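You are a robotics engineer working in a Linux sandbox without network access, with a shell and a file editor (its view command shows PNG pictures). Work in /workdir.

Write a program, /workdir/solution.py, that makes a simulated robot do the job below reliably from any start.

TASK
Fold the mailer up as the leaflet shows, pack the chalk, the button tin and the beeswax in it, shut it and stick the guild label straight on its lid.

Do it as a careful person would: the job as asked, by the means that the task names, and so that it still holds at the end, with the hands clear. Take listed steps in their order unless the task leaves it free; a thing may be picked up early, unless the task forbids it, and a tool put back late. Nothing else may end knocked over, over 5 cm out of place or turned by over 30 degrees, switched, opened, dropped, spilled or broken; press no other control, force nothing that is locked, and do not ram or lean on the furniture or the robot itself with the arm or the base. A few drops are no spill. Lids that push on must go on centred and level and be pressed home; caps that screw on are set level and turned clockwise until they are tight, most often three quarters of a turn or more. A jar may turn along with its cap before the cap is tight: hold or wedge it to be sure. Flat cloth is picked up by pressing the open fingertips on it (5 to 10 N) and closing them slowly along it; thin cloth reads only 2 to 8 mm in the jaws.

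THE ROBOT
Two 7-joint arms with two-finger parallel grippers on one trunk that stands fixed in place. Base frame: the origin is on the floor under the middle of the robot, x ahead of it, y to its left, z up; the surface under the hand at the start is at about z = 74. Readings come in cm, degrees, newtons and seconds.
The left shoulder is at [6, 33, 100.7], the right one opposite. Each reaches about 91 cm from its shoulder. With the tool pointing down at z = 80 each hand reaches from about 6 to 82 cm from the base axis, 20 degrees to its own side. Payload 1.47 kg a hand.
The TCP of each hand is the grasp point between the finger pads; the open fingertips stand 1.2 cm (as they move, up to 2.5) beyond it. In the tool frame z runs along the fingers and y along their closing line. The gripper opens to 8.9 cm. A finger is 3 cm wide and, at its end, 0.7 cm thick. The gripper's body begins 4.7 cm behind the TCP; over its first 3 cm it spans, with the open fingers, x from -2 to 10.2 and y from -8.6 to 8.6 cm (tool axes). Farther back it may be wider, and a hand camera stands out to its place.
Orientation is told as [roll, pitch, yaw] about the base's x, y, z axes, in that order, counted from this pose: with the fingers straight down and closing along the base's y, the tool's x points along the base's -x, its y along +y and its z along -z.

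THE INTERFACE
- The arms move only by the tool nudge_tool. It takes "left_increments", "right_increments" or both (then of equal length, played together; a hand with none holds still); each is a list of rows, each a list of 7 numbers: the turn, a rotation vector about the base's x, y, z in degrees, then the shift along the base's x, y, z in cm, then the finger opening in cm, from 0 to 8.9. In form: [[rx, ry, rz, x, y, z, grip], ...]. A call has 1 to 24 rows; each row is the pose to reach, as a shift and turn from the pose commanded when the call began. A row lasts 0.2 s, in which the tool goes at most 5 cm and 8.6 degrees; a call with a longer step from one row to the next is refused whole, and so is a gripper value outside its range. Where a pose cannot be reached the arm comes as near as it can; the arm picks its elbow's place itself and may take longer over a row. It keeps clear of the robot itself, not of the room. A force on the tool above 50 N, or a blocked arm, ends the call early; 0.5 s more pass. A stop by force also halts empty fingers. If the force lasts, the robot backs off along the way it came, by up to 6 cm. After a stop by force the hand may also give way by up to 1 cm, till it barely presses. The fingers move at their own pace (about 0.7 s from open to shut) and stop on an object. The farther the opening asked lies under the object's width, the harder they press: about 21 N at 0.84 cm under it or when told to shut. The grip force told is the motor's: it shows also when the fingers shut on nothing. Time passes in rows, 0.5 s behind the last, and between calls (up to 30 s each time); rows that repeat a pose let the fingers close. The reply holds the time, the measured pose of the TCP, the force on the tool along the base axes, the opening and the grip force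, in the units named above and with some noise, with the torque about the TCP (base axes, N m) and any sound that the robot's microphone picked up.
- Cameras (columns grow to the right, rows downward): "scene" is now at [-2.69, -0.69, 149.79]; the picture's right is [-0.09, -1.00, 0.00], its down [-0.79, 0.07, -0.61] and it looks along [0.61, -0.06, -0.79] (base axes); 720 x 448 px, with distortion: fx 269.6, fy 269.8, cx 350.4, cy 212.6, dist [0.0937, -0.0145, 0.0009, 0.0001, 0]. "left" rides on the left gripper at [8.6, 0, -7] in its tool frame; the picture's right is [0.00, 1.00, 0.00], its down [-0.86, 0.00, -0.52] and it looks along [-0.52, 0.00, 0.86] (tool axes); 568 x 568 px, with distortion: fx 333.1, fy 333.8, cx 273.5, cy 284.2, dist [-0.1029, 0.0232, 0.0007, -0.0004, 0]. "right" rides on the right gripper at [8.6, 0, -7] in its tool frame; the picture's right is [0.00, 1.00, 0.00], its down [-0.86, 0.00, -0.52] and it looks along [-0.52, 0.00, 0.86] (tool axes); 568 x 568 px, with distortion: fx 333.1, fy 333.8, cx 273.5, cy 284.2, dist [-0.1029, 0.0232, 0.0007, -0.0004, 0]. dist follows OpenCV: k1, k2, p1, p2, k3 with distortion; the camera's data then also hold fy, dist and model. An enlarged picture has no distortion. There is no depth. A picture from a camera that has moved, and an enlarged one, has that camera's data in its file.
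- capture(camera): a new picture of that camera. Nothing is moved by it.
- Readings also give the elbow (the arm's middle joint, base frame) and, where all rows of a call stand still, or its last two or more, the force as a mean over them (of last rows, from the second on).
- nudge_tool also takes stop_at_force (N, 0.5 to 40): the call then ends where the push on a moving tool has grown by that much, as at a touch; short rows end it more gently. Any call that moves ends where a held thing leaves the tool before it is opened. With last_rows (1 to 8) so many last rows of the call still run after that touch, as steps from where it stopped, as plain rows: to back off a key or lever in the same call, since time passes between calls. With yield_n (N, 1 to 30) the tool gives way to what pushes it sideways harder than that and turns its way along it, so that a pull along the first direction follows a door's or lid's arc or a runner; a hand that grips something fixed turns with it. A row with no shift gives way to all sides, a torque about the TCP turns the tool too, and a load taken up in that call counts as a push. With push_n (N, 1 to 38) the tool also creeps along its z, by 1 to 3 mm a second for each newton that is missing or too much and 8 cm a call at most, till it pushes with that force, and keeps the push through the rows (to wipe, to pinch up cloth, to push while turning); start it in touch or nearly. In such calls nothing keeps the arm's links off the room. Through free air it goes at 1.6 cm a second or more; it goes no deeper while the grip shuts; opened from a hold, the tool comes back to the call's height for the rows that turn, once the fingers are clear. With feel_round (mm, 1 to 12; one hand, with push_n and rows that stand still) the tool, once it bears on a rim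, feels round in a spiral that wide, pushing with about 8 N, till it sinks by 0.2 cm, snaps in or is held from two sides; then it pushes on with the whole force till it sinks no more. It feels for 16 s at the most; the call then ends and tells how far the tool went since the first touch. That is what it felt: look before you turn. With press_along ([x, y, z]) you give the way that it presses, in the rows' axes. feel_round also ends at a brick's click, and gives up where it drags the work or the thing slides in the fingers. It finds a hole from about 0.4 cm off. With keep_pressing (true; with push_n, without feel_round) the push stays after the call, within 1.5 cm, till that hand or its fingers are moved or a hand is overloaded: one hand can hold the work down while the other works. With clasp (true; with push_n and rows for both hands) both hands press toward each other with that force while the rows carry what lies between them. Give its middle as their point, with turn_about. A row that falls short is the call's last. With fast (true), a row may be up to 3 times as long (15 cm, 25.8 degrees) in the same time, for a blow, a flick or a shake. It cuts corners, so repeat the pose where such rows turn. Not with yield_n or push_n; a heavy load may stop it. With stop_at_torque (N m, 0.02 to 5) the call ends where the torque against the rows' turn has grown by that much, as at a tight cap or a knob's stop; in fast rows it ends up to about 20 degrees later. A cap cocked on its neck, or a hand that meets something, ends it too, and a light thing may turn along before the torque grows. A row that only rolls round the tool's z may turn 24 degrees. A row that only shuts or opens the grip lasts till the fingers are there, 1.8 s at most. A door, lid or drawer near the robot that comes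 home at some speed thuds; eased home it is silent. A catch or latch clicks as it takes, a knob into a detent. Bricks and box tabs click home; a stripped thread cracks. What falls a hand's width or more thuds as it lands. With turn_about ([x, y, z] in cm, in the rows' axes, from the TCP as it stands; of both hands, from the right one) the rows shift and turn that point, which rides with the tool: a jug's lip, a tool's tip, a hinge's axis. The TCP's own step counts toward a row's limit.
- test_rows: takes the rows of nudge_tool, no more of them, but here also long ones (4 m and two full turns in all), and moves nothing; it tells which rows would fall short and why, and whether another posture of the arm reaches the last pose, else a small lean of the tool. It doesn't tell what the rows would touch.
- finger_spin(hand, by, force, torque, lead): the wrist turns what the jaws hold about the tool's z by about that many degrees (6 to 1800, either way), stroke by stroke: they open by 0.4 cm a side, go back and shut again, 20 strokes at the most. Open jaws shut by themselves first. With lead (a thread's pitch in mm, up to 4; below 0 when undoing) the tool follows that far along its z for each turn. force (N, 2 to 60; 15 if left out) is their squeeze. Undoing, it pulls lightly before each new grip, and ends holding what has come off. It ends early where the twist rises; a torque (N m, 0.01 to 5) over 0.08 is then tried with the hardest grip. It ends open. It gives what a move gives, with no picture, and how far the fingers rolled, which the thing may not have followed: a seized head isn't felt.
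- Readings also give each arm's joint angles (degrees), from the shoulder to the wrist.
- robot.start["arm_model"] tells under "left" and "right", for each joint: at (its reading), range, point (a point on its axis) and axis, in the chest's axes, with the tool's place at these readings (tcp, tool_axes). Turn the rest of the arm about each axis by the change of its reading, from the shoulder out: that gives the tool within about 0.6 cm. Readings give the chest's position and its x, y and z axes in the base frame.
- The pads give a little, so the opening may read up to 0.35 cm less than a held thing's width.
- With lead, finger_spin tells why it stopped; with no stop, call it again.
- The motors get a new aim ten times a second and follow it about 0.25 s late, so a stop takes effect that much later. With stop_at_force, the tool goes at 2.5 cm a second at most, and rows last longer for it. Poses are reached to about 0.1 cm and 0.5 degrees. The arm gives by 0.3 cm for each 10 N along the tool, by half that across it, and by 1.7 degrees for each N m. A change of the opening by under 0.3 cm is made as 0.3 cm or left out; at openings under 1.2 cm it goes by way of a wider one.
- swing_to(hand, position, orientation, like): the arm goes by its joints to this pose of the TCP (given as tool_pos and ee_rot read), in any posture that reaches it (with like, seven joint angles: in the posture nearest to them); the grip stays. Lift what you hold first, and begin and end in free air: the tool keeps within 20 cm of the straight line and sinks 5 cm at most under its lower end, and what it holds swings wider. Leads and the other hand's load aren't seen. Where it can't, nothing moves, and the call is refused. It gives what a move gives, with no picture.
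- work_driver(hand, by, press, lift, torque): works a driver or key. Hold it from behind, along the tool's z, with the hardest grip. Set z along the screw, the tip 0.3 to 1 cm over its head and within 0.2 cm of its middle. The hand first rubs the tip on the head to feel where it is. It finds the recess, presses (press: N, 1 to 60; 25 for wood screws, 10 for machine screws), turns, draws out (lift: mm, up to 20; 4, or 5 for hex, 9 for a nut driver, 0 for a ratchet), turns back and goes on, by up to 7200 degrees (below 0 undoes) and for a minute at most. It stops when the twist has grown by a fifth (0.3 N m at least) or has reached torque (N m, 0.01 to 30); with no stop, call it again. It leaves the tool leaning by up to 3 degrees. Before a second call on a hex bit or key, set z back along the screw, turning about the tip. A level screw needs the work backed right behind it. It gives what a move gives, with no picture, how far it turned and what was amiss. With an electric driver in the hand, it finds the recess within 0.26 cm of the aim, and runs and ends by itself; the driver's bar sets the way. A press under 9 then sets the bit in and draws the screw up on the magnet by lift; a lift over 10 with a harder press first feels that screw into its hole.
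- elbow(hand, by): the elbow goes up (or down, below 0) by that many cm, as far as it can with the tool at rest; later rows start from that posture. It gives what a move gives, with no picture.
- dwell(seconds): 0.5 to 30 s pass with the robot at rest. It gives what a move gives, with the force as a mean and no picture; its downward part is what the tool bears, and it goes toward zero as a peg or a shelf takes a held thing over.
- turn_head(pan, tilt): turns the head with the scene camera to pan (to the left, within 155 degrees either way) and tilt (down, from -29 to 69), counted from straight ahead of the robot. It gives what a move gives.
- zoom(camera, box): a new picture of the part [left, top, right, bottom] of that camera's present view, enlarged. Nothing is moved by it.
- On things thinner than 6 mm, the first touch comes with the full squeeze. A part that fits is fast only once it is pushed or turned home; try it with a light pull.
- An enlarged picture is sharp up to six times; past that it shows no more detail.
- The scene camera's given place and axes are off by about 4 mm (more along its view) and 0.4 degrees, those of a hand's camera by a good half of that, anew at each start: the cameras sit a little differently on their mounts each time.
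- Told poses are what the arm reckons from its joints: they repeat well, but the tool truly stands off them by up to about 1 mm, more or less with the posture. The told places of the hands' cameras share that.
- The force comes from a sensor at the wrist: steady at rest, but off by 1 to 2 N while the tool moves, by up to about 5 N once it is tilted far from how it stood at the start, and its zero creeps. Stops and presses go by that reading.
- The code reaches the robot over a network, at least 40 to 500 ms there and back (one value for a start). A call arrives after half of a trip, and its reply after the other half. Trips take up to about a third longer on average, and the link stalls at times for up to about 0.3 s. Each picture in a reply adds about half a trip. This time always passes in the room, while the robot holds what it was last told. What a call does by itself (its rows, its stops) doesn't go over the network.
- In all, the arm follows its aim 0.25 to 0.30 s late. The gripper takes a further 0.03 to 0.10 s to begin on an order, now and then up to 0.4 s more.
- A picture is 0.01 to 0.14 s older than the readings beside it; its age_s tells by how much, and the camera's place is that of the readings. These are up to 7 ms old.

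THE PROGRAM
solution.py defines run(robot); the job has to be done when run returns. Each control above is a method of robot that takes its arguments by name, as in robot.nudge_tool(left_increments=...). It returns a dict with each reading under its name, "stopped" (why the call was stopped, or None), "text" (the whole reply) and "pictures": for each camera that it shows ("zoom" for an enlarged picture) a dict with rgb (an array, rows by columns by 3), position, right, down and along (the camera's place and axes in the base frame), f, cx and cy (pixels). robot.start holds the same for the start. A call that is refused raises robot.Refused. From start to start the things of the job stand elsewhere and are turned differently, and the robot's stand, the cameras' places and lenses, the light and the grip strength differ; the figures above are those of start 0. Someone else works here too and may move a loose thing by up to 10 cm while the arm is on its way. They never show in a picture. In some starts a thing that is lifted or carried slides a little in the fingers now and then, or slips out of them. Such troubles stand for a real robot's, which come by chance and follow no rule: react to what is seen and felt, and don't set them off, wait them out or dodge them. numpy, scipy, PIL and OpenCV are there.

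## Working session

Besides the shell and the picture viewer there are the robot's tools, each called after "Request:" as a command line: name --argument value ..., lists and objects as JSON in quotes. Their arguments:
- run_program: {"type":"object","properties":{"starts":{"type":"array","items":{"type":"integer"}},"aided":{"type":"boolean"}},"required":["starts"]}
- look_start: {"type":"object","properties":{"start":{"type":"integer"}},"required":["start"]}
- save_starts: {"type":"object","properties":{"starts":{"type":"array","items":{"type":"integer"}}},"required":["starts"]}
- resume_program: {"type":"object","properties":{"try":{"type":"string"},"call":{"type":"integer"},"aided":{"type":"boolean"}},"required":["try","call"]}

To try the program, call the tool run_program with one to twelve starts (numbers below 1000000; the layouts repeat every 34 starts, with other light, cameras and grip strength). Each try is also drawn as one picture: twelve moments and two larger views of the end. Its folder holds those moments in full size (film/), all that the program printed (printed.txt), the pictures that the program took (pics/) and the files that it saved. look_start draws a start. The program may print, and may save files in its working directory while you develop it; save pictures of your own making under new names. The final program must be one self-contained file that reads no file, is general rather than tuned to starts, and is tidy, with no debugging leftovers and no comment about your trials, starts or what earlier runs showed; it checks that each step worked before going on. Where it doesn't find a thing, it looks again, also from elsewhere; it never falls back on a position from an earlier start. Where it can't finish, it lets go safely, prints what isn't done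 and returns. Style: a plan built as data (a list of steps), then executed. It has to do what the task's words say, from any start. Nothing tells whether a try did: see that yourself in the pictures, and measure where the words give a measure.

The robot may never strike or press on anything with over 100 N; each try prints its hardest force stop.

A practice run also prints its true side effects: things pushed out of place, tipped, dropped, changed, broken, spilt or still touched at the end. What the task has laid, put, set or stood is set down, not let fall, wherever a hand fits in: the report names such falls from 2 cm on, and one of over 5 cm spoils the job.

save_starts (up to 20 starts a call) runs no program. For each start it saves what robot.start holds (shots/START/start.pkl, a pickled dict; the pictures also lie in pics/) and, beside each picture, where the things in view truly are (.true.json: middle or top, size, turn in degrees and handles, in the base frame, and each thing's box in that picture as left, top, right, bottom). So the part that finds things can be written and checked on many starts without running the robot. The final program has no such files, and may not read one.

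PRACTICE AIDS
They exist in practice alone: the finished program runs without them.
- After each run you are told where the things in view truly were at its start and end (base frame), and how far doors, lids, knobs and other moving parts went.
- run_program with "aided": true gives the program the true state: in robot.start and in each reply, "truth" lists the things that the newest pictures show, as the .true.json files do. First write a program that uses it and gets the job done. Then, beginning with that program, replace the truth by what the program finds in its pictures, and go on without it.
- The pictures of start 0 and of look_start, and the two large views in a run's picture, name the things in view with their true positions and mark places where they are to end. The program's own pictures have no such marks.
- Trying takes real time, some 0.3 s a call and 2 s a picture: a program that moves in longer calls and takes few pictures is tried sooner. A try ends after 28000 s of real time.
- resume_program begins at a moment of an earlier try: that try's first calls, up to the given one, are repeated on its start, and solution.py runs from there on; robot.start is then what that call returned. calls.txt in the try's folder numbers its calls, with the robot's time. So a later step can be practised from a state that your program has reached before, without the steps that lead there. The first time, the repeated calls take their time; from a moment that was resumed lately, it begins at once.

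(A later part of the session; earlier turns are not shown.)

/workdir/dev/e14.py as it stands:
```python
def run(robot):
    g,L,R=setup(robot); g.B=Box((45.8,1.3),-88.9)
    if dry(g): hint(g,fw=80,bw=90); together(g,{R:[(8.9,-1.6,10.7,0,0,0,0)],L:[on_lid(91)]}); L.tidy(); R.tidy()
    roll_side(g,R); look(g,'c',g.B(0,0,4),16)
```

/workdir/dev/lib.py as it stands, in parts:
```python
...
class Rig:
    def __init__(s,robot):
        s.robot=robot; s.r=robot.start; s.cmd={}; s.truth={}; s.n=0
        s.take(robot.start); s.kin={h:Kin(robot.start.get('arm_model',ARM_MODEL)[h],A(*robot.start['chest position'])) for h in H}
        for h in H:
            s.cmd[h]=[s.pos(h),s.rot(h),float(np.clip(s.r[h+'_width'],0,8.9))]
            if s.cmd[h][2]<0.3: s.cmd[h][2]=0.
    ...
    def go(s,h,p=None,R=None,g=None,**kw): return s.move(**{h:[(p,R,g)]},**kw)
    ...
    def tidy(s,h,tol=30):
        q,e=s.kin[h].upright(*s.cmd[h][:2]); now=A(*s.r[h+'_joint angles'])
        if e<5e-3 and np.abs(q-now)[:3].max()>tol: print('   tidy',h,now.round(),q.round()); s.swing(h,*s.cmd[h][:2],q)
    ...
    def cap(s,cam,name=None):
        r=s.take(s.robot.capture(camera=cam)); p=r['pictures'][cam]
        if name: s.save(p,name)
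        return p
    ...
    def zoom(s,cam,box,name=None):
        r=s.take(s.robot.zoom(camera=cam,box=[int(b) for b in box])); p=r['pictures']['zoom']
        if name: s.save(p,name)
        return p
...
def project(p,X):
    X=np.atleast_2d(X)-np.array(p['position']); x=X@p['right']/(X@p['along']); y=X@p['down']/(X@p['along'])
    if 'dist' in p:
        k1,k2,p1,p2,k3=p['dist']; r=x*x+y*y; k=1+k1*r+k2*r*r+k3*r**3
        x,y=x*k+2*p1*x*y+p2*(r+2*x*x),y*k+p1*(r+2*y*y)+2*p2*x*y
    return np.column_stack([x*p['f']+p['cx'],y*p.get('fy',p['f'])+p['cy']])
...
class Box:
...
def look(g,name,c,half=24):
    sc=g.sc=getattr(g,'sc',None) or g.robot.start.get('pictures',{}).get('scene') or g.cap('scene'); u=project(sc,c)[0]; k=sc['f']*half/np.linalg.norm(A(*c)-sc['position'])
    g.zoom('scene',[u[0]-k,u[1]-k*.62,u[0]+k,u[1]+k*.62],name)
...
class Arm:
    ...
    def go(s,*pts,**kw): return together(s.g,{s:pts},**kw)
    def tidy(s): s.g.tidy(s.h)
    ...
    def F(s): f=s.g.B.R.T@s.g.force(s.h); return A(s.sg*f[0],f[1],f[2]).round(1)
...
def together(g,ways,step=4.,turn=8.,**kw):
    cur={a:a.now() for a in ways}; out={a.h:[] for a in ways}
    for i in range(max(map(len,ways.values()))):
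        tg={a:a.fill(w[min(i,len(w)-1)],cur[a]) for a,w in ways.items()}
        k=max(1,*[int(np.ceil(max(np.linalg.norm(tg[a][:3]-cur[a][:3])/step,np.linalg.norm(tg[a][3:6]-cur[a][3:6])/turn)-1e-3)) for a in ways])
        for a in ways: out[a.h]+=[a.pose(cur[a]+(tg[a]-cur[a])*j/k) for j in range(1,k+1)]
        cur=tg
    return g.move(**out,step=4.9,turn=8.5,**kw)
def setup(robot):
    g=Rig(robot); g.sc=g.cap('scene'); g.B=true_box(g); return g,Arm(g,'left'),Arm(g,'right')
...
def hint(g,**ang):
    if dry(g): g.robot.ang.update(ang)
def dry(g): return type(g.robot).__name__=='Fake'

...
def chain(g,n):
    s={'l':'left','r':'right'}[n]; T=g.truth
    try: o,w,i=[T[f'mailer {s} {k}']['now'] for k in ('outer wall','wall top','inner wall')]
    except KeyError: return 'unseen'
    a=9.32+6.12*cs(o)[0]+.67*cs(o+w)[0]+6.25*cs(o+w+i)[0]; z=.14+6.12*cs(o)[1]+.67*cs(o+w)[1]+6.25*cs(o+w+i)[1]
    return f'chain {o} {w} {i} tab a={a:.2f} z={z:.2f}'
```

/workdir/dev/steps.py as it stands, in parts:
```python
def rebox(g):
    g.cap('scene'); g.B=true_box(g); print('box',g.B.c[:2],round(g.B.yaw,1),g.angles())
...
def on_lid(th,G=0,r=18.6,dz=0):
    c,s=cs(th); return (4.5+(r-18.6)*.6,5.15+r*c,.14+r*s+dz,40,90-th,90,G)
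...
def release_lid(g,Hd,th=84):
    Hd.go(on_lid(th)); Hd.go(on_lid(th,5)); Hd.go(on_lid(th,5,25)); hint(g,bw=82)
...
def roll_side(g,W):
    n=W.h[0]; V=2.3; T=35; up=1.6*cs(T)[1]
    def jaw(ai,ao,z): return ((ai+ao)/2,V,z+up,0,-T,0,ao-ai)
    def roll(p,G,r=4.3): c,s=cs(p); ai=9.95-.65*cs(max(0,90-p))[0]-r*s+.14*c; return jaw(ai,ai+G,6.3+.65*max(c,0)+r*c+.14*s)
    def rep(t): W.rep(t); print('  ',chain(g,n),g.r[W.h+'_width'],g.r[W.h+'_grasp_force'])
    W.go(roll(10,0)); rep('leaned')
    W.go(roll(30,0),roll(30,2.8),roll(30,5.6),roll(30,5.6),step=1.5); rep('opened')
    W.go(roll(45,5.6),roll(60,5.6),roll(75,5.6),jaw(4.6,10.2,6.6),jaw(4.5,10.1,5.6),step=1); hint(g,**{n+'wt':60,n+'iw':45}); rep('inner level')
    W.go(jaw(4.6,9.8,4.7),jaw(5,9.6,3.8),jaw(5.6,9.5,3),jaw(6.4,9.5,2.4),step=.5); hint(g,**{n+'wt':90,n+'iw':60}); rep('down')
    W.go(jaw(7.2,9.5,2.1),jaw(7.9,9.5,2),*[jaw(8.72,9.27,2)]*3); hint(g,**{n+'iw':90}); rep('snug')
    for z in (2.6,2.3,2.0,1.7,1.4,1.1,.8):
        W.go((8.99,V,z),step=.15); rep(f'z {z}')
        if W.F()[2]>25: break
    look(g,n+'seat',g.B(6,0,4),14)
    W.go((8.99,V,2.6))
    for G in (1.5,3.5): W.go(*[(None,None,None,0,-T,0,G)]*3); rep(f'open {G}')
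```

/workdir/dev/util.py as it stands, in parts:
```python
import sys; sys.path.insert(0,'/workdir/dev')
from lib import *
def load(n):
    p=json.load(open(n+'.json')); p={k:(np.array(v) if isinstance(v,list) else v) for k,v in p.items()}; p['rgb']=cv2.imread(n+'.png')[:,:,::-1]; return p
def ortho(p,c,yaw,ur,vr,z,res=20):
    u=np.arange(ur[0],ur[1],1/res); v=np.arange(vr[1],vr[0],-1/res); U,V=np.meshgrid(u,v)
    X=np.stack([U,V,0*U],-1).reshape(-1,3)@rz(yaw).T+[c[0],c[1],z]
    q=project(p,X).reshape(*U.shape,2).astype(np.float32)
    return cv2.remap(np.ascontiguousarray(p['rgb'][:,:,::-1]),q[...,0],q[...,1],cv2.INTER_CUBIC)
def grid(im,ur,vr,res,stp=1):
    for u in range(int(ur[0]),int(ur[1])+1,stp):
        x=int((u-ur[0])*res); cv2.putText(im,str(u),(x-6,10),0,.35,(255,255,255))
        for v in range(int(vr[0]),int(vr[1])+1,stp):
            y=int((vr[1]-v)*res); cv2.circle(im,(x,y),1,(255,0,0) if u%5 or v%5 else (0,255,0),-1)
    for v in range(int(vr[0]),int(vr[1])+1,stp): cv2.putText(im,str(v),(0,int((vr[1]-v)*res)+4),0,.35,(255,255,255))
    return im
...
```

Request:
resume_program --try "030_start36" --call 63 --aided true

```text
start 36: the program ran to its end; ended at 159 s after 17 calls; force stops 0; side effects: swap box flap is still touched; swap box right inner is still touched; picture: runs/036_start36/film.png
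truly, at the start (base frame, cm): mailer middle [52.9, 1.6, 74.1], turned -90.0 degrees; chalk middle [74.9, 25.7, 74.8], turned -118.0 degrees; mailer inside top [53.3, 1.6, 74.3], turned -90.0 degrees; button tin middle [59.6, 41.2, 74.8], turned 105.0 degrees; beeswax middle [65.1, 22.5, 74.8], turned -157.0 degrees; guild label middle [55.4, -39.6, 81.6], turned -74.0 degrees; mailer right front ear middle [44.7, -9.6, 74.1], turned to -0.0 degrees (shut 90.0, open 0.0); mailer right outer wall middle [52.8, -10.8, 74.1], turned to -0.0 degrees (shut 90.0, open 0.0); mailer right wall top middle [52.7, -14.2, 74.1], turned to -0.0 degrees (shut 90.0, open 0.0); mailer right inner wall middle [52.7, -17.5, 74.1], turned to -0.0 degrees (shut 90.0, open 0.0); mailer front wall middle [44.7, 1.6, 74.1], turned to 0.0 degrees (shut 90.0, open 0.0); mailer right back ear middle [60.8, -9.7, 74.1], turned to 0.0 degrees (shut 90.0, open 0.0); mailer left inner wall middle [53.0, 20.7, 74.1], turned to -0.0 degrees (shut 90.0, open 0.0); mailer left wall top middle [53.0, 17.4, 74.1], turned to -0.0 degrees (shut 90.0, open 0.0); mailer left front ear middle [44.9, 12.9, 74.1], turned to -0.0 degrees (shut 90.0, open 0.0); mailer back wall middle [61.1, 1.5, 74.1], turned to -0.0 degrees (shut 90.0, open 0.0)
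truly, at the end (base frame, cm): mailer middle [45.6, 1.2, 74.1], turned -89.0 degrees; chalk middle [74.9, 25.7, 74.8], turned -118.0 degrees; mailer inside top [46.0, 1.2, 74.3], turned -89.0 degrees; button tin middle [59.6, 41.2, 74.8], turned 105.0 degrees; beeswax middle [65.1, 22.5, 74.8], turned -157.0 degrees; guild label middle [55.4, -39.6, 81.6], turned -74.0 degrees; mailer right inner wall middle [45.8, -6.7, 77.8], turned to 102.7 degrees (shut 90.0, open 0.0); mailer right outer wall middle [45.9, -8.2, 77.2], turned to 88.9 degrees (shut 90.0, open 0.0); mailer right wall top middle [45.8, -8.0, 80.4], turned to 58.5 degrees (shut 90.0, open 0.0); mailer right back ear middle [48.7, -7.8, 77.0], turned to 89.4 degrees (shut 90.0, open 0.0); mailer right front ear middle [42.5, -7.9, 77.4], turned to 89.2 degrees (shut 90.0, open 0.0); mailer tuck flap middle [50.4, 1.3, 92.9], turned to -0.5 degrees (shut 90.0, open 0.0); mailer right lid wing middle [50.8, -9.1, 85.2], turned to 0.7 degrees (shut 90.0, open 0.0); mailer back wall middle [50.8, 1.3, 77.2], turned to 90.6 degrees (shut 90.0, open 0.0); mailer left lid wing middle [50.3, 11.7, 85.2], turned to 0.8 degrees (shut 90.0, open 0.0); mailer lid middle [50.6, 1.3, 85.2], turned to 1.0 degrees (shut 90.0, open 0.0)
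truly, parts that move: mailer right front ear turns from 90 (shut) to 0 (open) degrees: -0 at the start, -0 to 94 on the way, 89.2 at the end; mailer right outer wall turns from 90 (shut) to 0 (open) degrees: -0 at the start, -0 to 90.4 on the way, 88.9 at the end; mailer right wall top turns from 90 (shut) to 0 (open) degrees: -0 at the start, -0 to 70.1 on the way, 58.5 at the end; mailer right inner wall turns from 90 (shut) to 0 (open) degrees: -0 at the start, -0 to 114.7 on the way, 102.7 at the end; mailer front wall turns from 90 (shut) to 0 (open) degrees: 0 at the start, 0 to 80.7 on the way, 80.7 at the end; mailer right back ear turns from 90 (shut) to 0 (open) degrees: 0 at the start, 0 to 90 on the way, 89.4 at the end; mailer left inner wall turns from 90 (shut) to 0 (open) degrees: -0 at the start, -0 to -0 on the way, -0 at the end; mailer left wall top turns from 90 (shut) to 0 (open) degrees: -0 at the start, -0 to -0 on the way, -0 at the end
leaned [9.23, 2.38, 12.12] F [-0.5 -0.2 -0.2] bw=90 fw=78 llw=1 lid=2 rbe=90 rfe=90 riw=7 row=90 rwt=8 tf=-1 [45.8, 1.3, 74.2] -89.0 0
   chain 90.3 7.5 6.6 tab a=7.64 z=12.98 0.0 22.8
opened [10.37, 2.35, 11.63] F [-0.3  0.5  0.7] bw=90 fw=78 llw=1 lid=2 rbe=90 rfe=90 riw=11 row=90 rwt=19 tf=-1 [45.8, 1.3, 74.2] -89.0 0
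   chain 90.4 18.7 11.3 tab a=5.90 z=12.28 5.6 0.0
inner level [7.27, 2.34, 6.62] F [0.1 0.1 2. ] bw=91 fw=78 llw=1 lid=2 rbe=90 rfe=91 riw=48 row=90 rwt=54 tf=-1 [45.8, 1.3, 74.2] -89.0 0
   chain 90.4 54.5 47.7 tab a=2.63 z=5.28 5.6 0.0
down [7.94, 2.35, 3.4] F [-0.3  0.8  2.9] bw=91 fw=79 llw=1 lid=2 rbe=90 rfe=94 riw=81 row=90 rwt=70 tf=-1 [45.8, 1.3, 74.2] -89.0 0
   chain 90.3 70.1 81.3 tab a=5.69 z=0.98 3.0 1.2
snug [8.99, 2.36, 3.05] F [ 1.5 -1.   6. ] bw=91 fw=79 llw=1 lid=2 rbe=90 rfe=90 riw=111 row=90 rwt=69 tf=-1 [45.8, 1.3, 74.2] -89.0 0
   chain 89.9 68.7 110.9 tab a=8.65 z=0.25 0.96 14.2
z 2.6 [9.0, 2.37, 3.06] F [ 1.2 -2.2 10.4] bw=91 fw=79 llw=1 lid=2 rbe=90 rfe=90 riw=112 row=90 rwt=68 tf=-1 [45.8, 1.3, 74.2] -89.0 0
   chain 90.0 68.0 111.9 tab a=8.69 z=0.26 0.96 13.5
z 2.3 [8.99, 2.37, 3.04] F [ 2.8 -4.4 16.4] bw=91 fw=79 llw=1 lid=2 rbe=90 rfe=90 riw=112 row=90 rwt=68 tf=-1 [45.8, 1.3, 74.2] -89.0 0
   chain 90.0 67.7 112.2 tab a=8.69 z=0.26 0.96 13.3
z 2.0 [8.98, 2.42, 2.91] F [ 3.6 -4.9 19.6] bw=91 fw=80 llw=1 lid=2 rbe=90 rfe=90 riw=115 row=90 rwt=65 tf=-1 [45.8, 1.3, 74.2] -89.0 0
   chain 90.2 65.1 114.7 tab a=8.69 z=0.29 0.96 13.4
z 1.7 [8.96, 2.49, 2.7] F [ 3.6 -4.  20.5] bw=91 fw=80 llw=1 lid=2 rbe=90 rfe=90 riw=115 row=90 rwt=65 tf=-1 [45.9, 1.3, 74.2] -89.0 0
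   chain 90.2 65.2 114.7 tab a=8.70 z=0.29 0.96 13.8
z 1.4 [8.98, 2.56, 2.51] F [ 4.5 -5.3 24. ] bw=91 fw=80 llw=1 lid=2 rbe=90 rfe=90 riw=115 row=90 rwt=65 tf=-1 [45.9, 1.3, 74.2] -89.0 0
   chain 90.2 65.2 114.7 tab a=8.70 z=0.29 0.96 13.7
z 1.1 [8.98, 2.57, 2.45] F [ 5.8 -5.8 30.3] bw=91 fw=80 llw=1 lid=2 rbe=90 rfe=90 riw=114 row=90 rwt=66 tf=-1 [45.9, 1.3, 74.2] -89.0 0
   chain 90.2 65.8 114.0 tab a=8.69 z=0.28 0.96 13.1
open 1.5 [8.9, 2.33, 2.58] F [-2.2  0.5 -0.4] bw=91 fw=81 llw=1 rbe=90 rfe=89 riw=112 rlw=1 row=90 rwt=62 tf=-0 [45.6, 1.2, 74.1] -89.0 0
   chain 89.8 61.7 111.6 tab a=8.00 z=0.37 1.48 0.7
open 3.5 [8.9, 2.39, 2.65] F [-1.5 -0.4 -0.1] bw=91 llw=1 lid=1 rbe=89 rfe=89 riw=103 rlw=1 row=89 rwt=58 tf=-0 [45.6, 1.2, 74.1] -89.0 0
   chain 88.9 58.5 102.7 tab a=6.75 z=0.74 3.48 0.5
```

```bash
cd /workdir; ls runs/003*/*.png runs/004*/*.png runs/005*/*.png runs/006*/*.png | tr '\n' ' '; dev/sheet 036 2 800 rseat c
```

```text
runs/003_start2/blank.png runs/003_start2/feeder.png runs/003_start2/film.png runs/003_start2/leaf.png runs/003_start2/leaf1.png runs/003_start2/leaf2.png runs/003_start2/leaf3.png runs/003_start2/leaf4.png runs/004_start2/film.png runs/004_start2/g0.png runs/004_start2/g2.png runs/004_start2/g4.png runs/004_start2/g6.png runs/004_start2/g8.9.png runs/004_start2/gs.png runs/004_start2/gs2.png runs/004_start2/t0.png runs/004_start2/t1.png runs/004_start2/t2.png runs/004_start2/t3.png runs/004_start2/top.png runs/005_start2/a00.png runs/005_start2/a06.png runs/005_start2/a20.png runs/005_start2/a40.png runs/005_start2/a60.png runs/005_start2/a99.png runs/005_start2/film.png runs/005_start2/l00.png runs/006_start2/a00.png runs/006_start2/a06.png runs/006_start2/a20.png runs/006_start2/a40.png runs/006_start2/a60.png runs/006_start2/a99.png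 runs/006_start2/film.png runs/006_start2/l00.png /workdir/runs/036_start36 2
```

View /tmp/s.png

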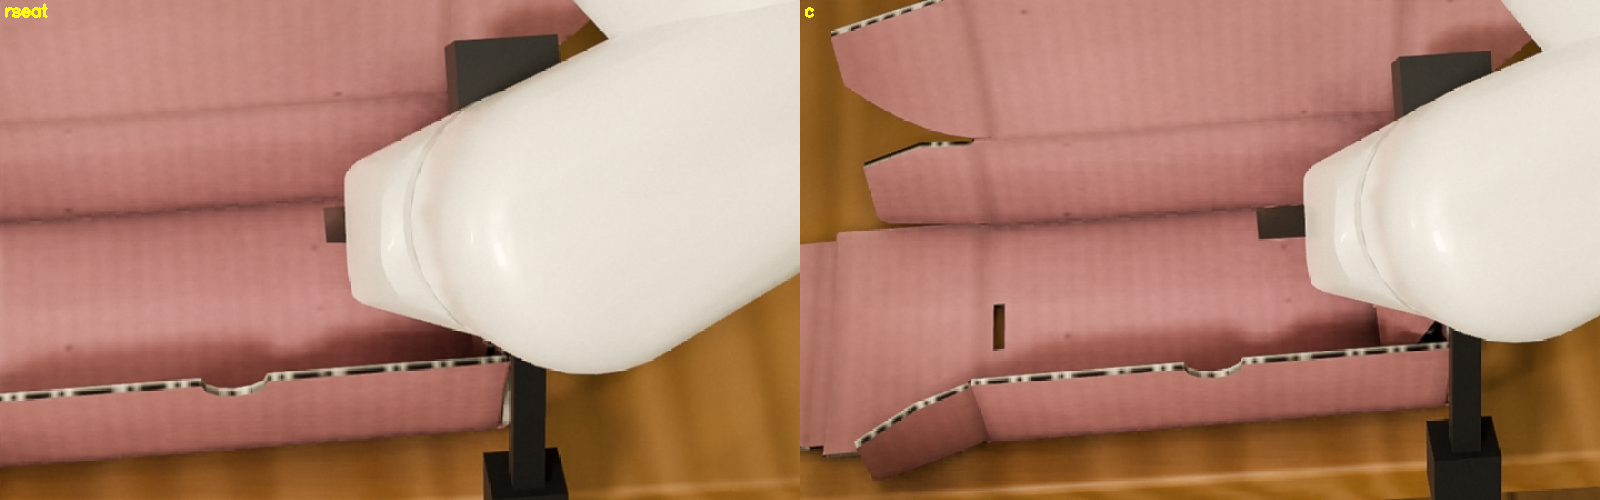

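```bash
cd /workdir; cat > /tmp/m.py <<'E'
import sys; sys.path.insert(0,'/workdir/dev')
from util import *
ims=[]
for n in ('t0','t1','t2','t3','top'):
    p=load('runs/004_start2/'+n); print(n,p['position'],p['f'],p['rgb'].shape)
    for ur in ((-11,-7),(7,11),(-24,-20),(20,24)):
        im=ortho(p,(52.87,1.6),-90.4,ur,(-2,2),74.28,100)
        if im.mean()>30 and (im.sum(2)==0).mean()<.3:
            ims.append(grid(im,ur,(-2,2),100)); cv2.putText(im,n,(150,30),0,.6,(0,255,255))
while len(ims)%4: ims.append(ims[0]*0)
cv2.imwrite('/tmp/s.png',np.vstack([np.hstack(ims[i:i+4]) for i in range(0,len(ims),4)]))
E
python3 /tmp/m.py
```

```text
t0 [ 52.84  -6.64 111.5 ] 593.2 (568, 568, 3)
t1 [ 52.84  -6.64 111.49] 587.0 (568, 568, 3)
t2 [ 52.84  -6.64 111.49] 607.3 (568, 568, 3)
t3 [ 52.84  -6.64 111.49] 597.9 (568, 568, 3)
top [ 52.84  -6.63 111.49] 333.1 (568, 568, 3)
```

View /tmp/s.png

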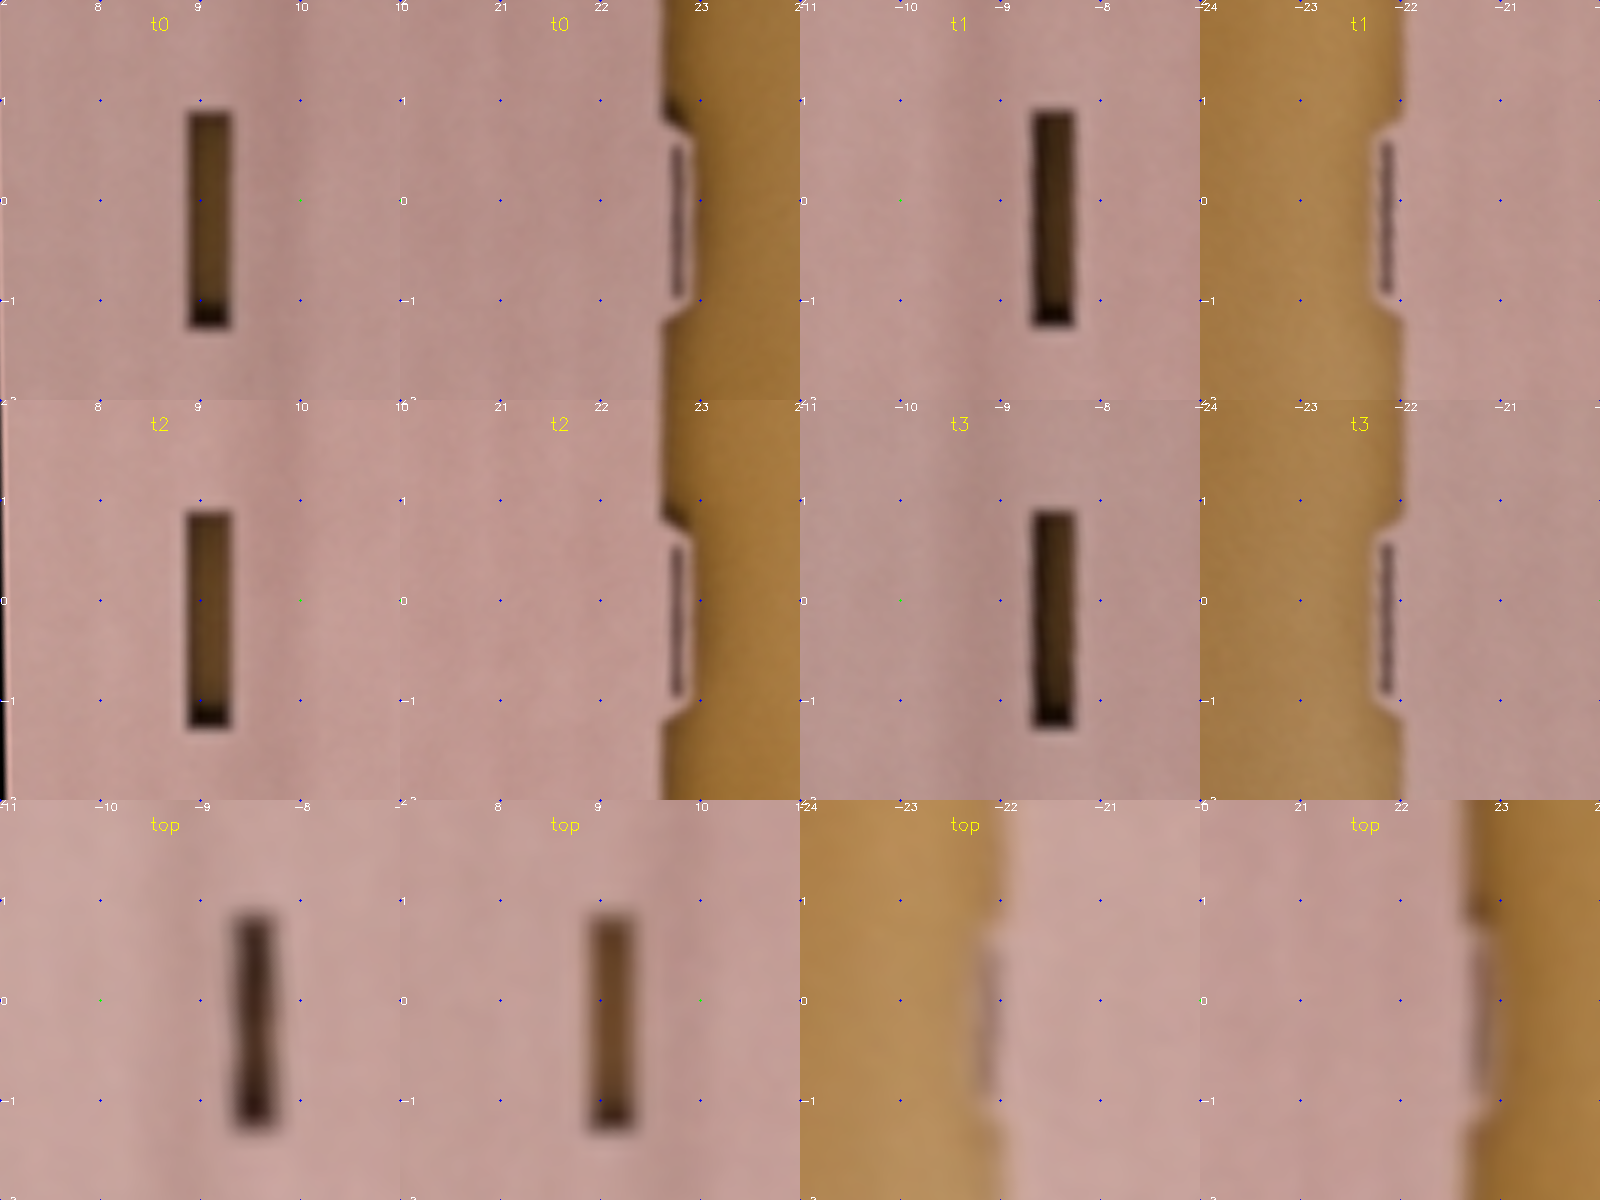

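```bash
cd /workdir; sed -i 's/\*\[jaw(8.72,9.27,2)\]\*3/*[jaw(8.62,9.37,2)]*3/; s/for z in (2.6,2.3,2.0,1.7,1.4,1.1,.8):/for z in (2.3,1.8,1.4,1.1,.8,.5,.2):/; s/W.F()\[2\]>25/W.F()[2]>36/' dev/steps.py; sed -i 's/\.67\*cs(o+w)\[0\]+6.25/.67*cs(o+w)[0]+6.27/; s/\.67\*cs(o+w)\[1\]+6.25/.67*cs(o+w)[1]+6.27/' dev/lib.py; dev/mk dev/steps.py dev/e14.py
```

```text
ok
```

Request:
resume_program --try "030_start36" --call 63 --aided true

```text
start 36: the program ran to its end; ended at 161 s after 16 calls; force stops 0; side effects: swap box flap is still touched; swap box right inner is still touched; picture: runs/037_start36/film.png
truly, at the start (base frame, cm): mailer middle [52.9, 1.6, 74.1], turned -90.0 degrees; chalk middle [74.9, 25.7, 74.8], turned -118.0 degrees; mailer inside top [53.3, 1.6, 74.3], turned -90.0 degrees; button tin middle [59.6, 41.2, 74.8], turned 105.0 degrees; beeswax middle [65.1, 22.5, 74.8], turned -157.0 degrees; guild label middle [55.4, -39.6, 81.6], turned -74.0 degrees; mailer right front ear middle [44.7, -9.6, 74.1], turned to -0.0 degrees (shut 90.0, open 0.0); mailer right outer wall middle [52.8, -10.8, 74.1], turned to -0.0 degrees (shut 90.0, open 0.0); mailer right wall top middle [52.7, -14.2, 74.1], turned to -0.0 degrees (shut 90.0, open 0.0); mailer right inner wall middle [52.7, -17.5, 74.1], turned to -0.0 degrees (shut 90.0, open 0.0); mailer front wall middle [44.7, 1.6, 74.1], turned to 0.0 degrees (shut 90.0, open 0.0); mailer right back ear middle [60.8, -9.7, 74.1], turned to 0.0 degrees (shut 90.0, open 0.0); mailer left inner wall middle [53.0, 20.7, 74.1], turned to -0.0 degrees (shut 90.0, open 0.0); mailer left wall top middle [53.0, 17.4, 74.1], turned to -0.0 degrees (shut 90.0, open 0.0);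 mailer left front ear middle [44.9, 12.9, 74.1], turned to -0.0 degrees (shut 90.0, open 0.0); mailer back wall middle [61.1, 1.5, 74.1], turned to -0.0 degrees (shut 90.0, open 0.0)
truly, at the end (base frame, cm): mailer middle [45.8, 1.2, 74.1], turned -89.0 degrees; chalk middle [74.9, 25.7, 74.8], turned -118.0 degrees; mailer inside top [46.2, 1.2, 74.3], turned -89.0 degrees; button tin middle [59.6, 41.2, 74.8], turned 105.0 degrees; beeswax middle [65.1, 22.5, 74.8], turned -157.0 degrees; guild label middle [55.4, -39.6, 81.6], turned -74.0 degrees; mailer right inner wall middle [46.0, -6.7, 77.8], turned to 104.2 degrees (shut 90.0, open 0.0); mailer right outer wall middle [46.0, -8.2, 77.2], turned to 89.0 degrees (shut 90.0, open 0.0); mailer right wall top middle [46.0, -7.9, 80.4], turned to 57.4 degrees (shut 90.0, open 0.0); mailer right back ear middle [48.8, -7.8, 77.0], turned to 89.4 degrees (shut 90.0, open 0.0); mailer right front ear middle [42.6, -7.9, 77.4], turned to 89.2 degrees (shut 90.0, open 0.0); mailer tuck flap middle [50.4, 1.3, 92.9], turned to -1.2 degrees (shut 90.0, open 0.0); mailer right lid wing middle [50.8, -9.1, 85.2], turned to 0.7 degrees (shut 90.0, open 0.0); mailer back wall middle [50.9, 1.3, 77.2], turned to 90.8 degrees (shut 90.0, open 0.0); mailer left lid wing middle [50.4, 11.7, 85.2], turned to 0.8 degrees (shut 90.0, open 0.0); mailer front wall middle [40.2, 1.1, 77.1], turned to 80.7 degrees (shut 90.0, open 0.0)
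truly, parts that move: mailer right front ear turns from 90 (shut) to 0 (open) degrees: -0 at the start, -0 to 93.8 on the way, 89.2 at the end; mailer right outer wall turns from 90 (shut) to 0 (open) degrees: -0 at the start, -0 to 90.4 on the way, 89 at the end; mailer right wall top turns from 90 (shut) to 0 (open) degrees: -0 at the start, -0 to 70.2 on the way, 57.4 at the end; mailer right inner wall turns from 90 (shut) to 0 (open) degrees: -0 at the start, -0 to 116.9 on the way, 104.2 at the end; mailer front wall turns from 90 (shut) to 0 (open) degrees: 0 at the start, 0 to 80.7 on the way, 80.7 at the end; mailer right back ear turns from 90 (shut) to 0 (open) degrees: 0 at the start, 0 to 90 on the way, 89.4 at the end; mailer left inner wall turns from 90 (shut) to 0 (open) degrees: -0 at the start, -0 to -0 on the way, -0 at the end; mailer left wall top turns from 90 (shut) to 0 (open) degrees: -0 at the start, -0 to -0 on the way, -0 at the end
leaned [9.26, 2.33, 12.13] F [-0.3  0.2 -0.7] bw=90 fw=78 llw=1 lid=2 rbe=90 rfe=90 riw=6 row=90 rwt=7 tf=-1 [45.8, 1.3, 74.2] -89.0 0
   chain 90.3 7.3 6.4 tab a=7.68 z=13.01 0.0 22.8
opened [10.32, 2.35, 11.62] F [0.1 0.3 0.6] bw=90 fw=78 llw=1 lid=2 rbe=90 rfe=90 riw=11 row=90 rwt=19 tf=-1 [45.8, 1.3, 74.2] -89.0 0
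   chain 90.4 19.3 10.9 tab a=5.86 z=12.29 5.56 0.0
inner level [7.22, 2.34, 6.54] F [-0.7 -0.7  1.8] bw=90 fw=78 llw=1 lid=2 rbe=90 rfe=91 riw=48 row=90 rwt=55 tf=-1 [45.8, 1.3, 74.2] -89.0 0
   chain 90.4 54.7 48.4 tab a=2.63 z=5.18 5.6 0.2
down [7.87, 2.35, 3.37] F [-0.5  0.2  2.3] bw=91 fw=79 llw=1 lid=2 rbe=90 rfe=94 riw=80 row=90 rwt=70 tf=-1 [45.8, 1.3, 74.2] -89.0 0
   chain 90.2 70.2 79.8 tab a=5.55 z=1.04 3.16 0.9
snug [8.98, 2.36, 3.04] F [ 0.1 -0.2  3.6] bw=91 fw=79 llw=1 lid=2 rbe=90 rfe=90 riw=110 row=90 rwt=68 tf=-1 [45.8, 1.3, 74.2] -89.0 0
   chain 89.9 68.5 110.3 tab a=8.57 z=0.24 1.04 8.6
z 2.3 [8.97, 2.41, 2.81] F [ 2.  -1.8 11.8] bw=91 fw=79 llw=1 lid=2 rbe=90 rfe=90 riw=112 row=90 rwt=67 tf=-1 [45.8, 1.3, 74.2] -89.0 0
   chain 90.0 66.8 112.4 tab a=8.62 z=0.25 1.0 8.3
z 1.8 [8.97, 2.45, 2.44] F [ 2.6 -2.2 15.6] bw=91 fw=80 llw=1 lid=2 rbe=90 rfe=90 riw=117 row=90 rwt=63 tf=-1 [45.8, 1.3, 74.2] -89.0 0
   chain 90.3 62.8 116.9 tab a=8.69 z=0.29 0.92 7.1
z 1.4 [8.98, 2.44, 2.37] F [ 4.1 -4.3 23.3] bw=91 fw=80 llw=1 lid=2 rbe=90 rfe=90 riw=117 row=90 rwt=63 tf=-1 [45.8, 1.3, 74.2] -89.0 0
   chain 90.3 62.9 116.8 tab a=8.69 z=0.29 0.96 6.9
z 1.1 [8.96, 2.43, 2.31] F [ 5.5 -5.6 29.3] bw=91 fw=80 llw=1 lid=2 rbe=90 rfe=90 riw=115 row=90 rwt=65 tf=-1 [45.8, 1.3, 74.2] -89.0 0
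   chain 90.2 65.0 114.8 tab a=8.69 z=0.27 0.96 7.7
z 0.8 [8.94, 2.43, 2.24] F [ 6.9 -7.7 36.4] bw=91 fw=80 llw=1 lid=2 rbe=90 rfe=90 riw=112 row=90 rwt=68 tf=-1 [45.9, 1.3, 74.2] -89.0 0
   chain 90.2 67.7 112.2 tab a=8.69 z=0.24 0.96 8.1
open 1.5 [8.81, 2.48, 2.86] F [-1.5  1.2  0.4] bw=91 fw=81 llw=1 rbe=90 rfe=89 riw=112 rlw=1 row=90 rwt=60 tf=-1 [45.8, 1.2, 74.2] -89.0 0
   chain 89.7 60.1 111.9 tab a=7.87 z=0.39 1.52 0.7
open 3.5 [8.92, 2.39, 2.6] F [-1.7  0.3  0.3] bw=91 fw=81 llw=1 rbe=89 rfe=89 riw=104 rlw=1 row=89 rwt=57 tf=-1 [45.8, 1.2, 74.1] -89.0 0
   chain 89.0 57.4 104.2 tab a=6.79 z=0.72 3.52 0.4
```

```bash
cd /workdir; tail -18 runs/037_start36/calls.txt | tr '\n' ';'; cat > dev/e15.py <<'E'
def run(robot):
    g,L,R=setup(robot); g.B=Box((45.8,1.3),-88.9); W=R; V=2.3; n='r'
    def rep(t): W.rep(t); print('  ',chain(g,n),g.r[W.h+'_width'],g.r[W.h+'_grasp_force'],[(k[7:],t['now']) for k,t in g.truth.items() if k in('mailer back wall','mailer front wall')])
    g.cmd['right'][2]=.75
    p=g.cap('right','h0'); u=project(p,g.B(8.9,-5,6))[0]; g.zoom('right',[max(0,u[0]-90),max(0,u[1]-90),u[0]+90,u[1]+90],'h1')
    L.go(on_lid(86,dz=-.1)); rep('lid 86')
    for z in (2.3,1.8,1.4,1.1,.8):
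        W.go((8.99,V,z),step=.15); rep(f'z {z}')
        if W.F()[2]>33: break
    p=g.cap('right','h2'); u=project(p,g.B(8.9,-5,6))[0]; g.zoom('right',[max(0,u[0]-90),max(0,u[1]-90),u[0]+90,u[1]+90],'h3')
    W.go((8.99,V,2.6))
    for G in (1.5,3.5): W.go(*[(None,None,None,0,-35,0,G)]*3); rep(f'open {G}')
E
dev/mk dev/steps.py dev/e15.py
```

```text
62 132.4 s nudge_tool;63 137.6 s nudge_tool;64 137.8 s capture;65 139.5 s nudge_tool;66 141.2 s nudge_tool;67 143.8 s nudge_tool;68 146.6 s nudge_tool;69 148.3 s nudge_tool;70 149.9 s nudge_tool;71 151.3 s nudge_tool;72 152.6 s nudge_tool;73 153.7 s nudge_tool;74 154.7 s nudge_tool;75 154.8 s zoom;76 156.6 s nudge_tool;77 158.2 s nudge_tool;78 160.3 s nudge_tool;79 160.4 s zoom;ok
```

Request:
resume_program --try "037_start36" --call 69 --aided true

```text
start 36: the program crashed; ended at 157 s after 11 calls; force stops 0; side effects: swap box flap is still touched; swap box right side is still touched; swap box right roll is still touched; swap box right inner is still touched; picture: runs/038_start36/film.png
truly, at the start (base frame, cm): mailer middle [52.9, 1.6, 74.1], turned -90.0 degrees; chalk middle [74.9, 25.7, 74.8], turned -118.0 degrees; mailer inside top [53.3, 1.6, 74.3], turned -90.0 degrees; button tin middle [59.6, 41.2, 74.8], turned 105.0 degrees; beeswax middle [65.1, 22.5, 74.8], turned -157.0 degrees; guild label middle [55.4, -39.6, 81.6], turned -74.0 degrees; mailer right front ear middle [44.7, -9.6, 74.1], turned to -0.0 degrees (shut 90.0, open 0.0); mailer right outer wall middle [52.8, -10.8, 74.1], turned to -0.0 degrees (shut 90.0, open 0.0); mailer right wall top middle [52.7, -14.2, 74.1], turned to -0.0 degrees (shut 90.0, open 0.0); mailer right inner wall middle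 [52.7, -17.5, 74.1], turned to -0.0 degrees (shut 90.0, open 0.0); mailer front wall middle [44.7, 1.6, 74.1], turned to 0.0 degrees (shut 90.0, open 0.0); mailer right back ear middle [60.8, -9.7, 74.1], turned to 0.0 degrees (shut 90.0, open 0.0); mailer left inner wall middle [53.0, 20.7, 74.1], turned to -0.0 degrees (shut 90.0, open 0.0); mailer left wall top middle [53.0, 17.4, 74.1], turned to -0.0 degrees (shut 90.0, open 0.0); mailer left front ear middle [44.9, 12.9, 74.1], turned to -0.0 degrees (shut 90.0, open 0.0); mailer back wall middle [61.1, 1.5, 74.1], turned to -0.0 degrees (shut 90.0, open 0.0)
truly, at the end (base frame, cm): mailer middle [45.9, 1.4, 74.2], turned -89.0 degrees; chalk middle [74.9, 25.7, 74.8], turned -118.0 degrees; mailer inside top [46.3, 1.4, 74.3], turned -89.0 degrees; button tin middle [59.6, 41.2, 74.8], turned 105.0 degrees; beeswax middle [65.1, 22.5, 74.8], turned -157.0 degrees; guild label middle [55.4, -39.6, 81.6], turned -74.0 degrees; mailer right inner wall middle [46.1, -7.3, 77.5], turned to 109.1 degrees (shut 90.0, open 0.0); mailer right outer wall middle [46.1, -8.0, 77.2], turned to 90.3 degrees (shut 90.0, open 0.0); mailer right wall top middle [46.1, -7.6, 80.4], turned to 71.0 degrees (shut 90.0, open 0.0); mailer right back ear middle [49.1, -7.6, 77.1], turned to 89.8 degrees (shut 90.0, open 0.0); mailer right front ear middle [42.7, -7.7, 77.4], turned to 89.8 degrees (shut 90.0, open 0.0); mailer tuck flap middle [52.2, 1.4, 92.9], turned to 0.1 degrees (shut 90.0, open 0.0); mailer right lid wing middle [51.8, -9.0, 85.2], turned to 0.7 degrees (shut 90.0, open 0.0); mailer back wall middle [51.2, 1.4, 77.3], turned to 87.7 degrees (shut 90.0, open 0.0); mailer left lid wing middle [51.5, 11.8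, 85.3], turned to 0.8 degrees (shut 90.0, open 0.0); mailer lid middle [51.7, 1.4, 85.3], turned to -1.7 degrees (shut 90.0, open 0.0)
truly, parts that move: mailer right front ear turns from 90 (shut) to 0 (open) degrees: -0 at the start, -0 to 93.8 on the way, 89.8 at the end; mailer right outer wall turns from 90 (shut) to 0 (open) degrees: -0 at the start, -0 to 90.4 on the way, 90.3 at the end; mailer right wall top turns from 90 (shut) to 0 (open) degrees: -0 at the start, -0 to 71 on the way, 71 at the end; mailer right inner wall turns from 90 (shut) to 0 (open) degrees: -0 at the start, -0 to 116.9 on the way, 109.1 at the end; mailer front wall turns from 90 (shut) to 0 (open) degrees: 0 at the start, 0 to 78.7 on the way, 78.7 at the end; mailer right back ear turns from 90 (shut) to 0 (open) degrees: 0 at the start, 0 to 90 on the way, 89.8 at the end; mailer left inner wall turns from 90 (shut) to 0 (open) degrees: -0 at the start, -0 to -0 on the way, -0 at the end; mailer left wall top turns from 90 (shut) to 0 (open) degrees: -0 at the start, -0 to -0 on the way, -0 at the end
lid 86 [8.99, 2.34, 3.03] F [ 0.4 -1.1  4.6] bw=91 llw=1 lid=-6 rbe=90 rfe=90 riw=112 rlw=1 row=90 rwt=67 tf=1 [45.9, 1.4, 74.2] -89.0 0
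   chain 90.0 67.2 112.1 tab a=8.63 z=0.25 1.0 8.1 [('back wall', 90.6)]
z 2.3 [8.98, 2.43, 2.7] F [ 1.3 -1.2 10.5] bw=88 llw=1 lid=-2 rbe=90 rfe=90 riw=116 rlw=1 row=90 rwt=63 [45.9, 1.4, 74.2] -89.0 0
   chain 90.3 63.4 116.4 tab a=8.70 z=0.29 0.92 7.2 [('back wall', 87.8)]
z 1.8 [8.97, 2.43, 2.44] F [ 3.  -2.6 18.1] bw=88 llw=1 lid=-2 rbe=90 rfe=90 riw=117 rlw=1 row=90 rwt=63 [45.9, 1.4, 74.2] -89.0 0
   chain 90.3 62.8 116.9 tab a=8.69 z=0.29 0.92 7.2 [('back wall', 87.8)]
z 1.4 [8.95, 2.44, 2.37] F [ 4.5 -4.9 25.7] bw=88 llw=1 lid=-2 rbe=90 rfe=90 riw=115 rlw=1 row=90 rwt=65 [45.9, 1.4, 74.2] -89.0 0
   chain 90.2 64.8 115.0 tab a=8.69 z=0.27 0.92 6.8 [('back wall', 87.7)]
z 1.1 [8.95, 2.4, 2.3] F [ 5.8 -6.4 31.4] bw=88 llw=1 lid=-2 rbe=90 rfe=90 riw=113 rlw=1 row=90 rwt=67 [45.9, 1.4, 74.2] -89.0 0
   chain 90.2 67.3 112.6 tab a=8.69 z=0.25 0.92 6.8 [('back wall', 87.7)]
z 0.8 [8.91, 2.41, 2.22] F [ 7.3 -8.4 39. ] bw=88 llw=1 lid=-2 rbe=90 rfe=90 riw=110 rlw=1 row=90 rwt=70 [45.9, 1.4, 74.2] -89.0 0
   chain 90.3 70.2 109.8 tab a=8.69 z=0.21 0.92 7.6 [('back wall', 87.7)]
Traceback (most recent call last):
  File "solution.py", line 323, in run
    p=g.cap('right','h2'); u=project(p,g.B(8.9,-5,6))[0]; g.zoom('right',[max(0,u[0]-90),max(0,u[1]-90),u[0]+90,u[1]+90],'h3')
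                                                          ~~~~~~^^^^^^^^^^^^^^^^^^^^^^^^^^^^^^^^^^^^^^^^^^^^^^^^^^^^^^^^^^^^^^
  File "solution.py", line 99, in zoom
    r=s.take(s.robot.zoom(camera=cam,box=[int(b) for b in box])); p=r['pictures']['zoom']
             ~~~~~~~~~~~~^^^^^^^^^^^^^^^^^^^^^^^^^^^^^^^^^^^^^^
Refused: 577 is not a number from 0 to 568
```

```bash
cd /workdir; dev/sheet 3 520 h0 h1 h3
```

```text
/workdir/runs/038_start36 2
```

View /tmp/s.png

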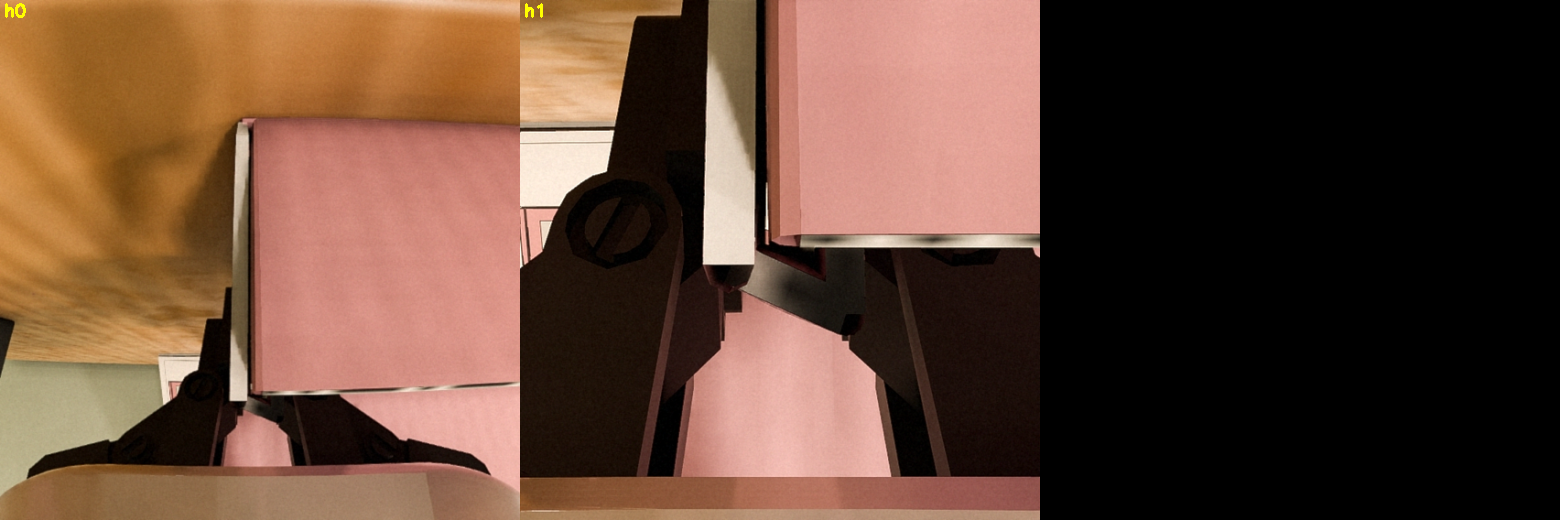

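```bash
cd /workdir; cat > dev/e15.py <<'E'
def run(robot):
    g,L,R=setup(robot); g.B=Box((45.8,1.3),-88.9); W=R; V=2.3; n='r'
    if dry(g): hint(g,fw=80,bw=90); together(g,{R:[(8.99,2.3,3,0,-35,0,.75)],L:[on_lid(91)]}); L.tidy(); R.tidy()
    def rep(t): W.rep(t); print('  ',chain(g,n),g.r[W.h+'_width'],g.r[W.h+'_grasp_force'],[(k[7:],t['now']) for k,t in g.truth.items() if k in('mailer back wall','mailer front wall')])
    g.cmd['right'][2]=.75
    release_lid(g,L,91); rep('released')
    L.go((12,-2,24,15,0,45,0),(5,-9,12,0,0,0,0),(4.5,-9,4.5)); rep('front')
    L.go((4.5,-7.6,4.5),(4.5,-6.7,4.5),step=.4); rep('pushed')
    for z in (2.3,1.8,1.4,1.1,.8):
        W.go((8.99,V,z),step=.15); rep(f'z {z}')
        if W.F()[2]>28: break
    W.go((8.99,V,2.6))
    for G in (1.5,3.5): W.go(*[(None,None,None,0,-35,0,G)]*3); rep(f'open {G}')
    together(g,{L:[(4.5,-9,5),(12,-9,14)],R:[(9,-2,9),(16,-4,14)]}); rebox(g); look(g,'c',g.B(0,0,4),16)
E
dev/mk dev/steps.py dev/e15.py;  dev/dry 45.8 1.3 -89 | grep -v unseen
```

```text
ok
    #2 t=4 rcard(0.3, 'link', 'tuck')
   tidy left [120. -12. -99. 127.  39.  42. -98.] [  17.    3.    0.  125.   52.   50. -106.]
   tidy right [ -30.   30.   65.  139. -104.   41.  -63.] [ 32.  14.   0. 137. -97.  17. -57.]
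released
front
pushed
z 2.3
z 1.8
z 1.4
z 1.1
z 0.8
open 1.5
open 3.5
box [45.8  1.3] -89.0 
time 33 calls 20
```

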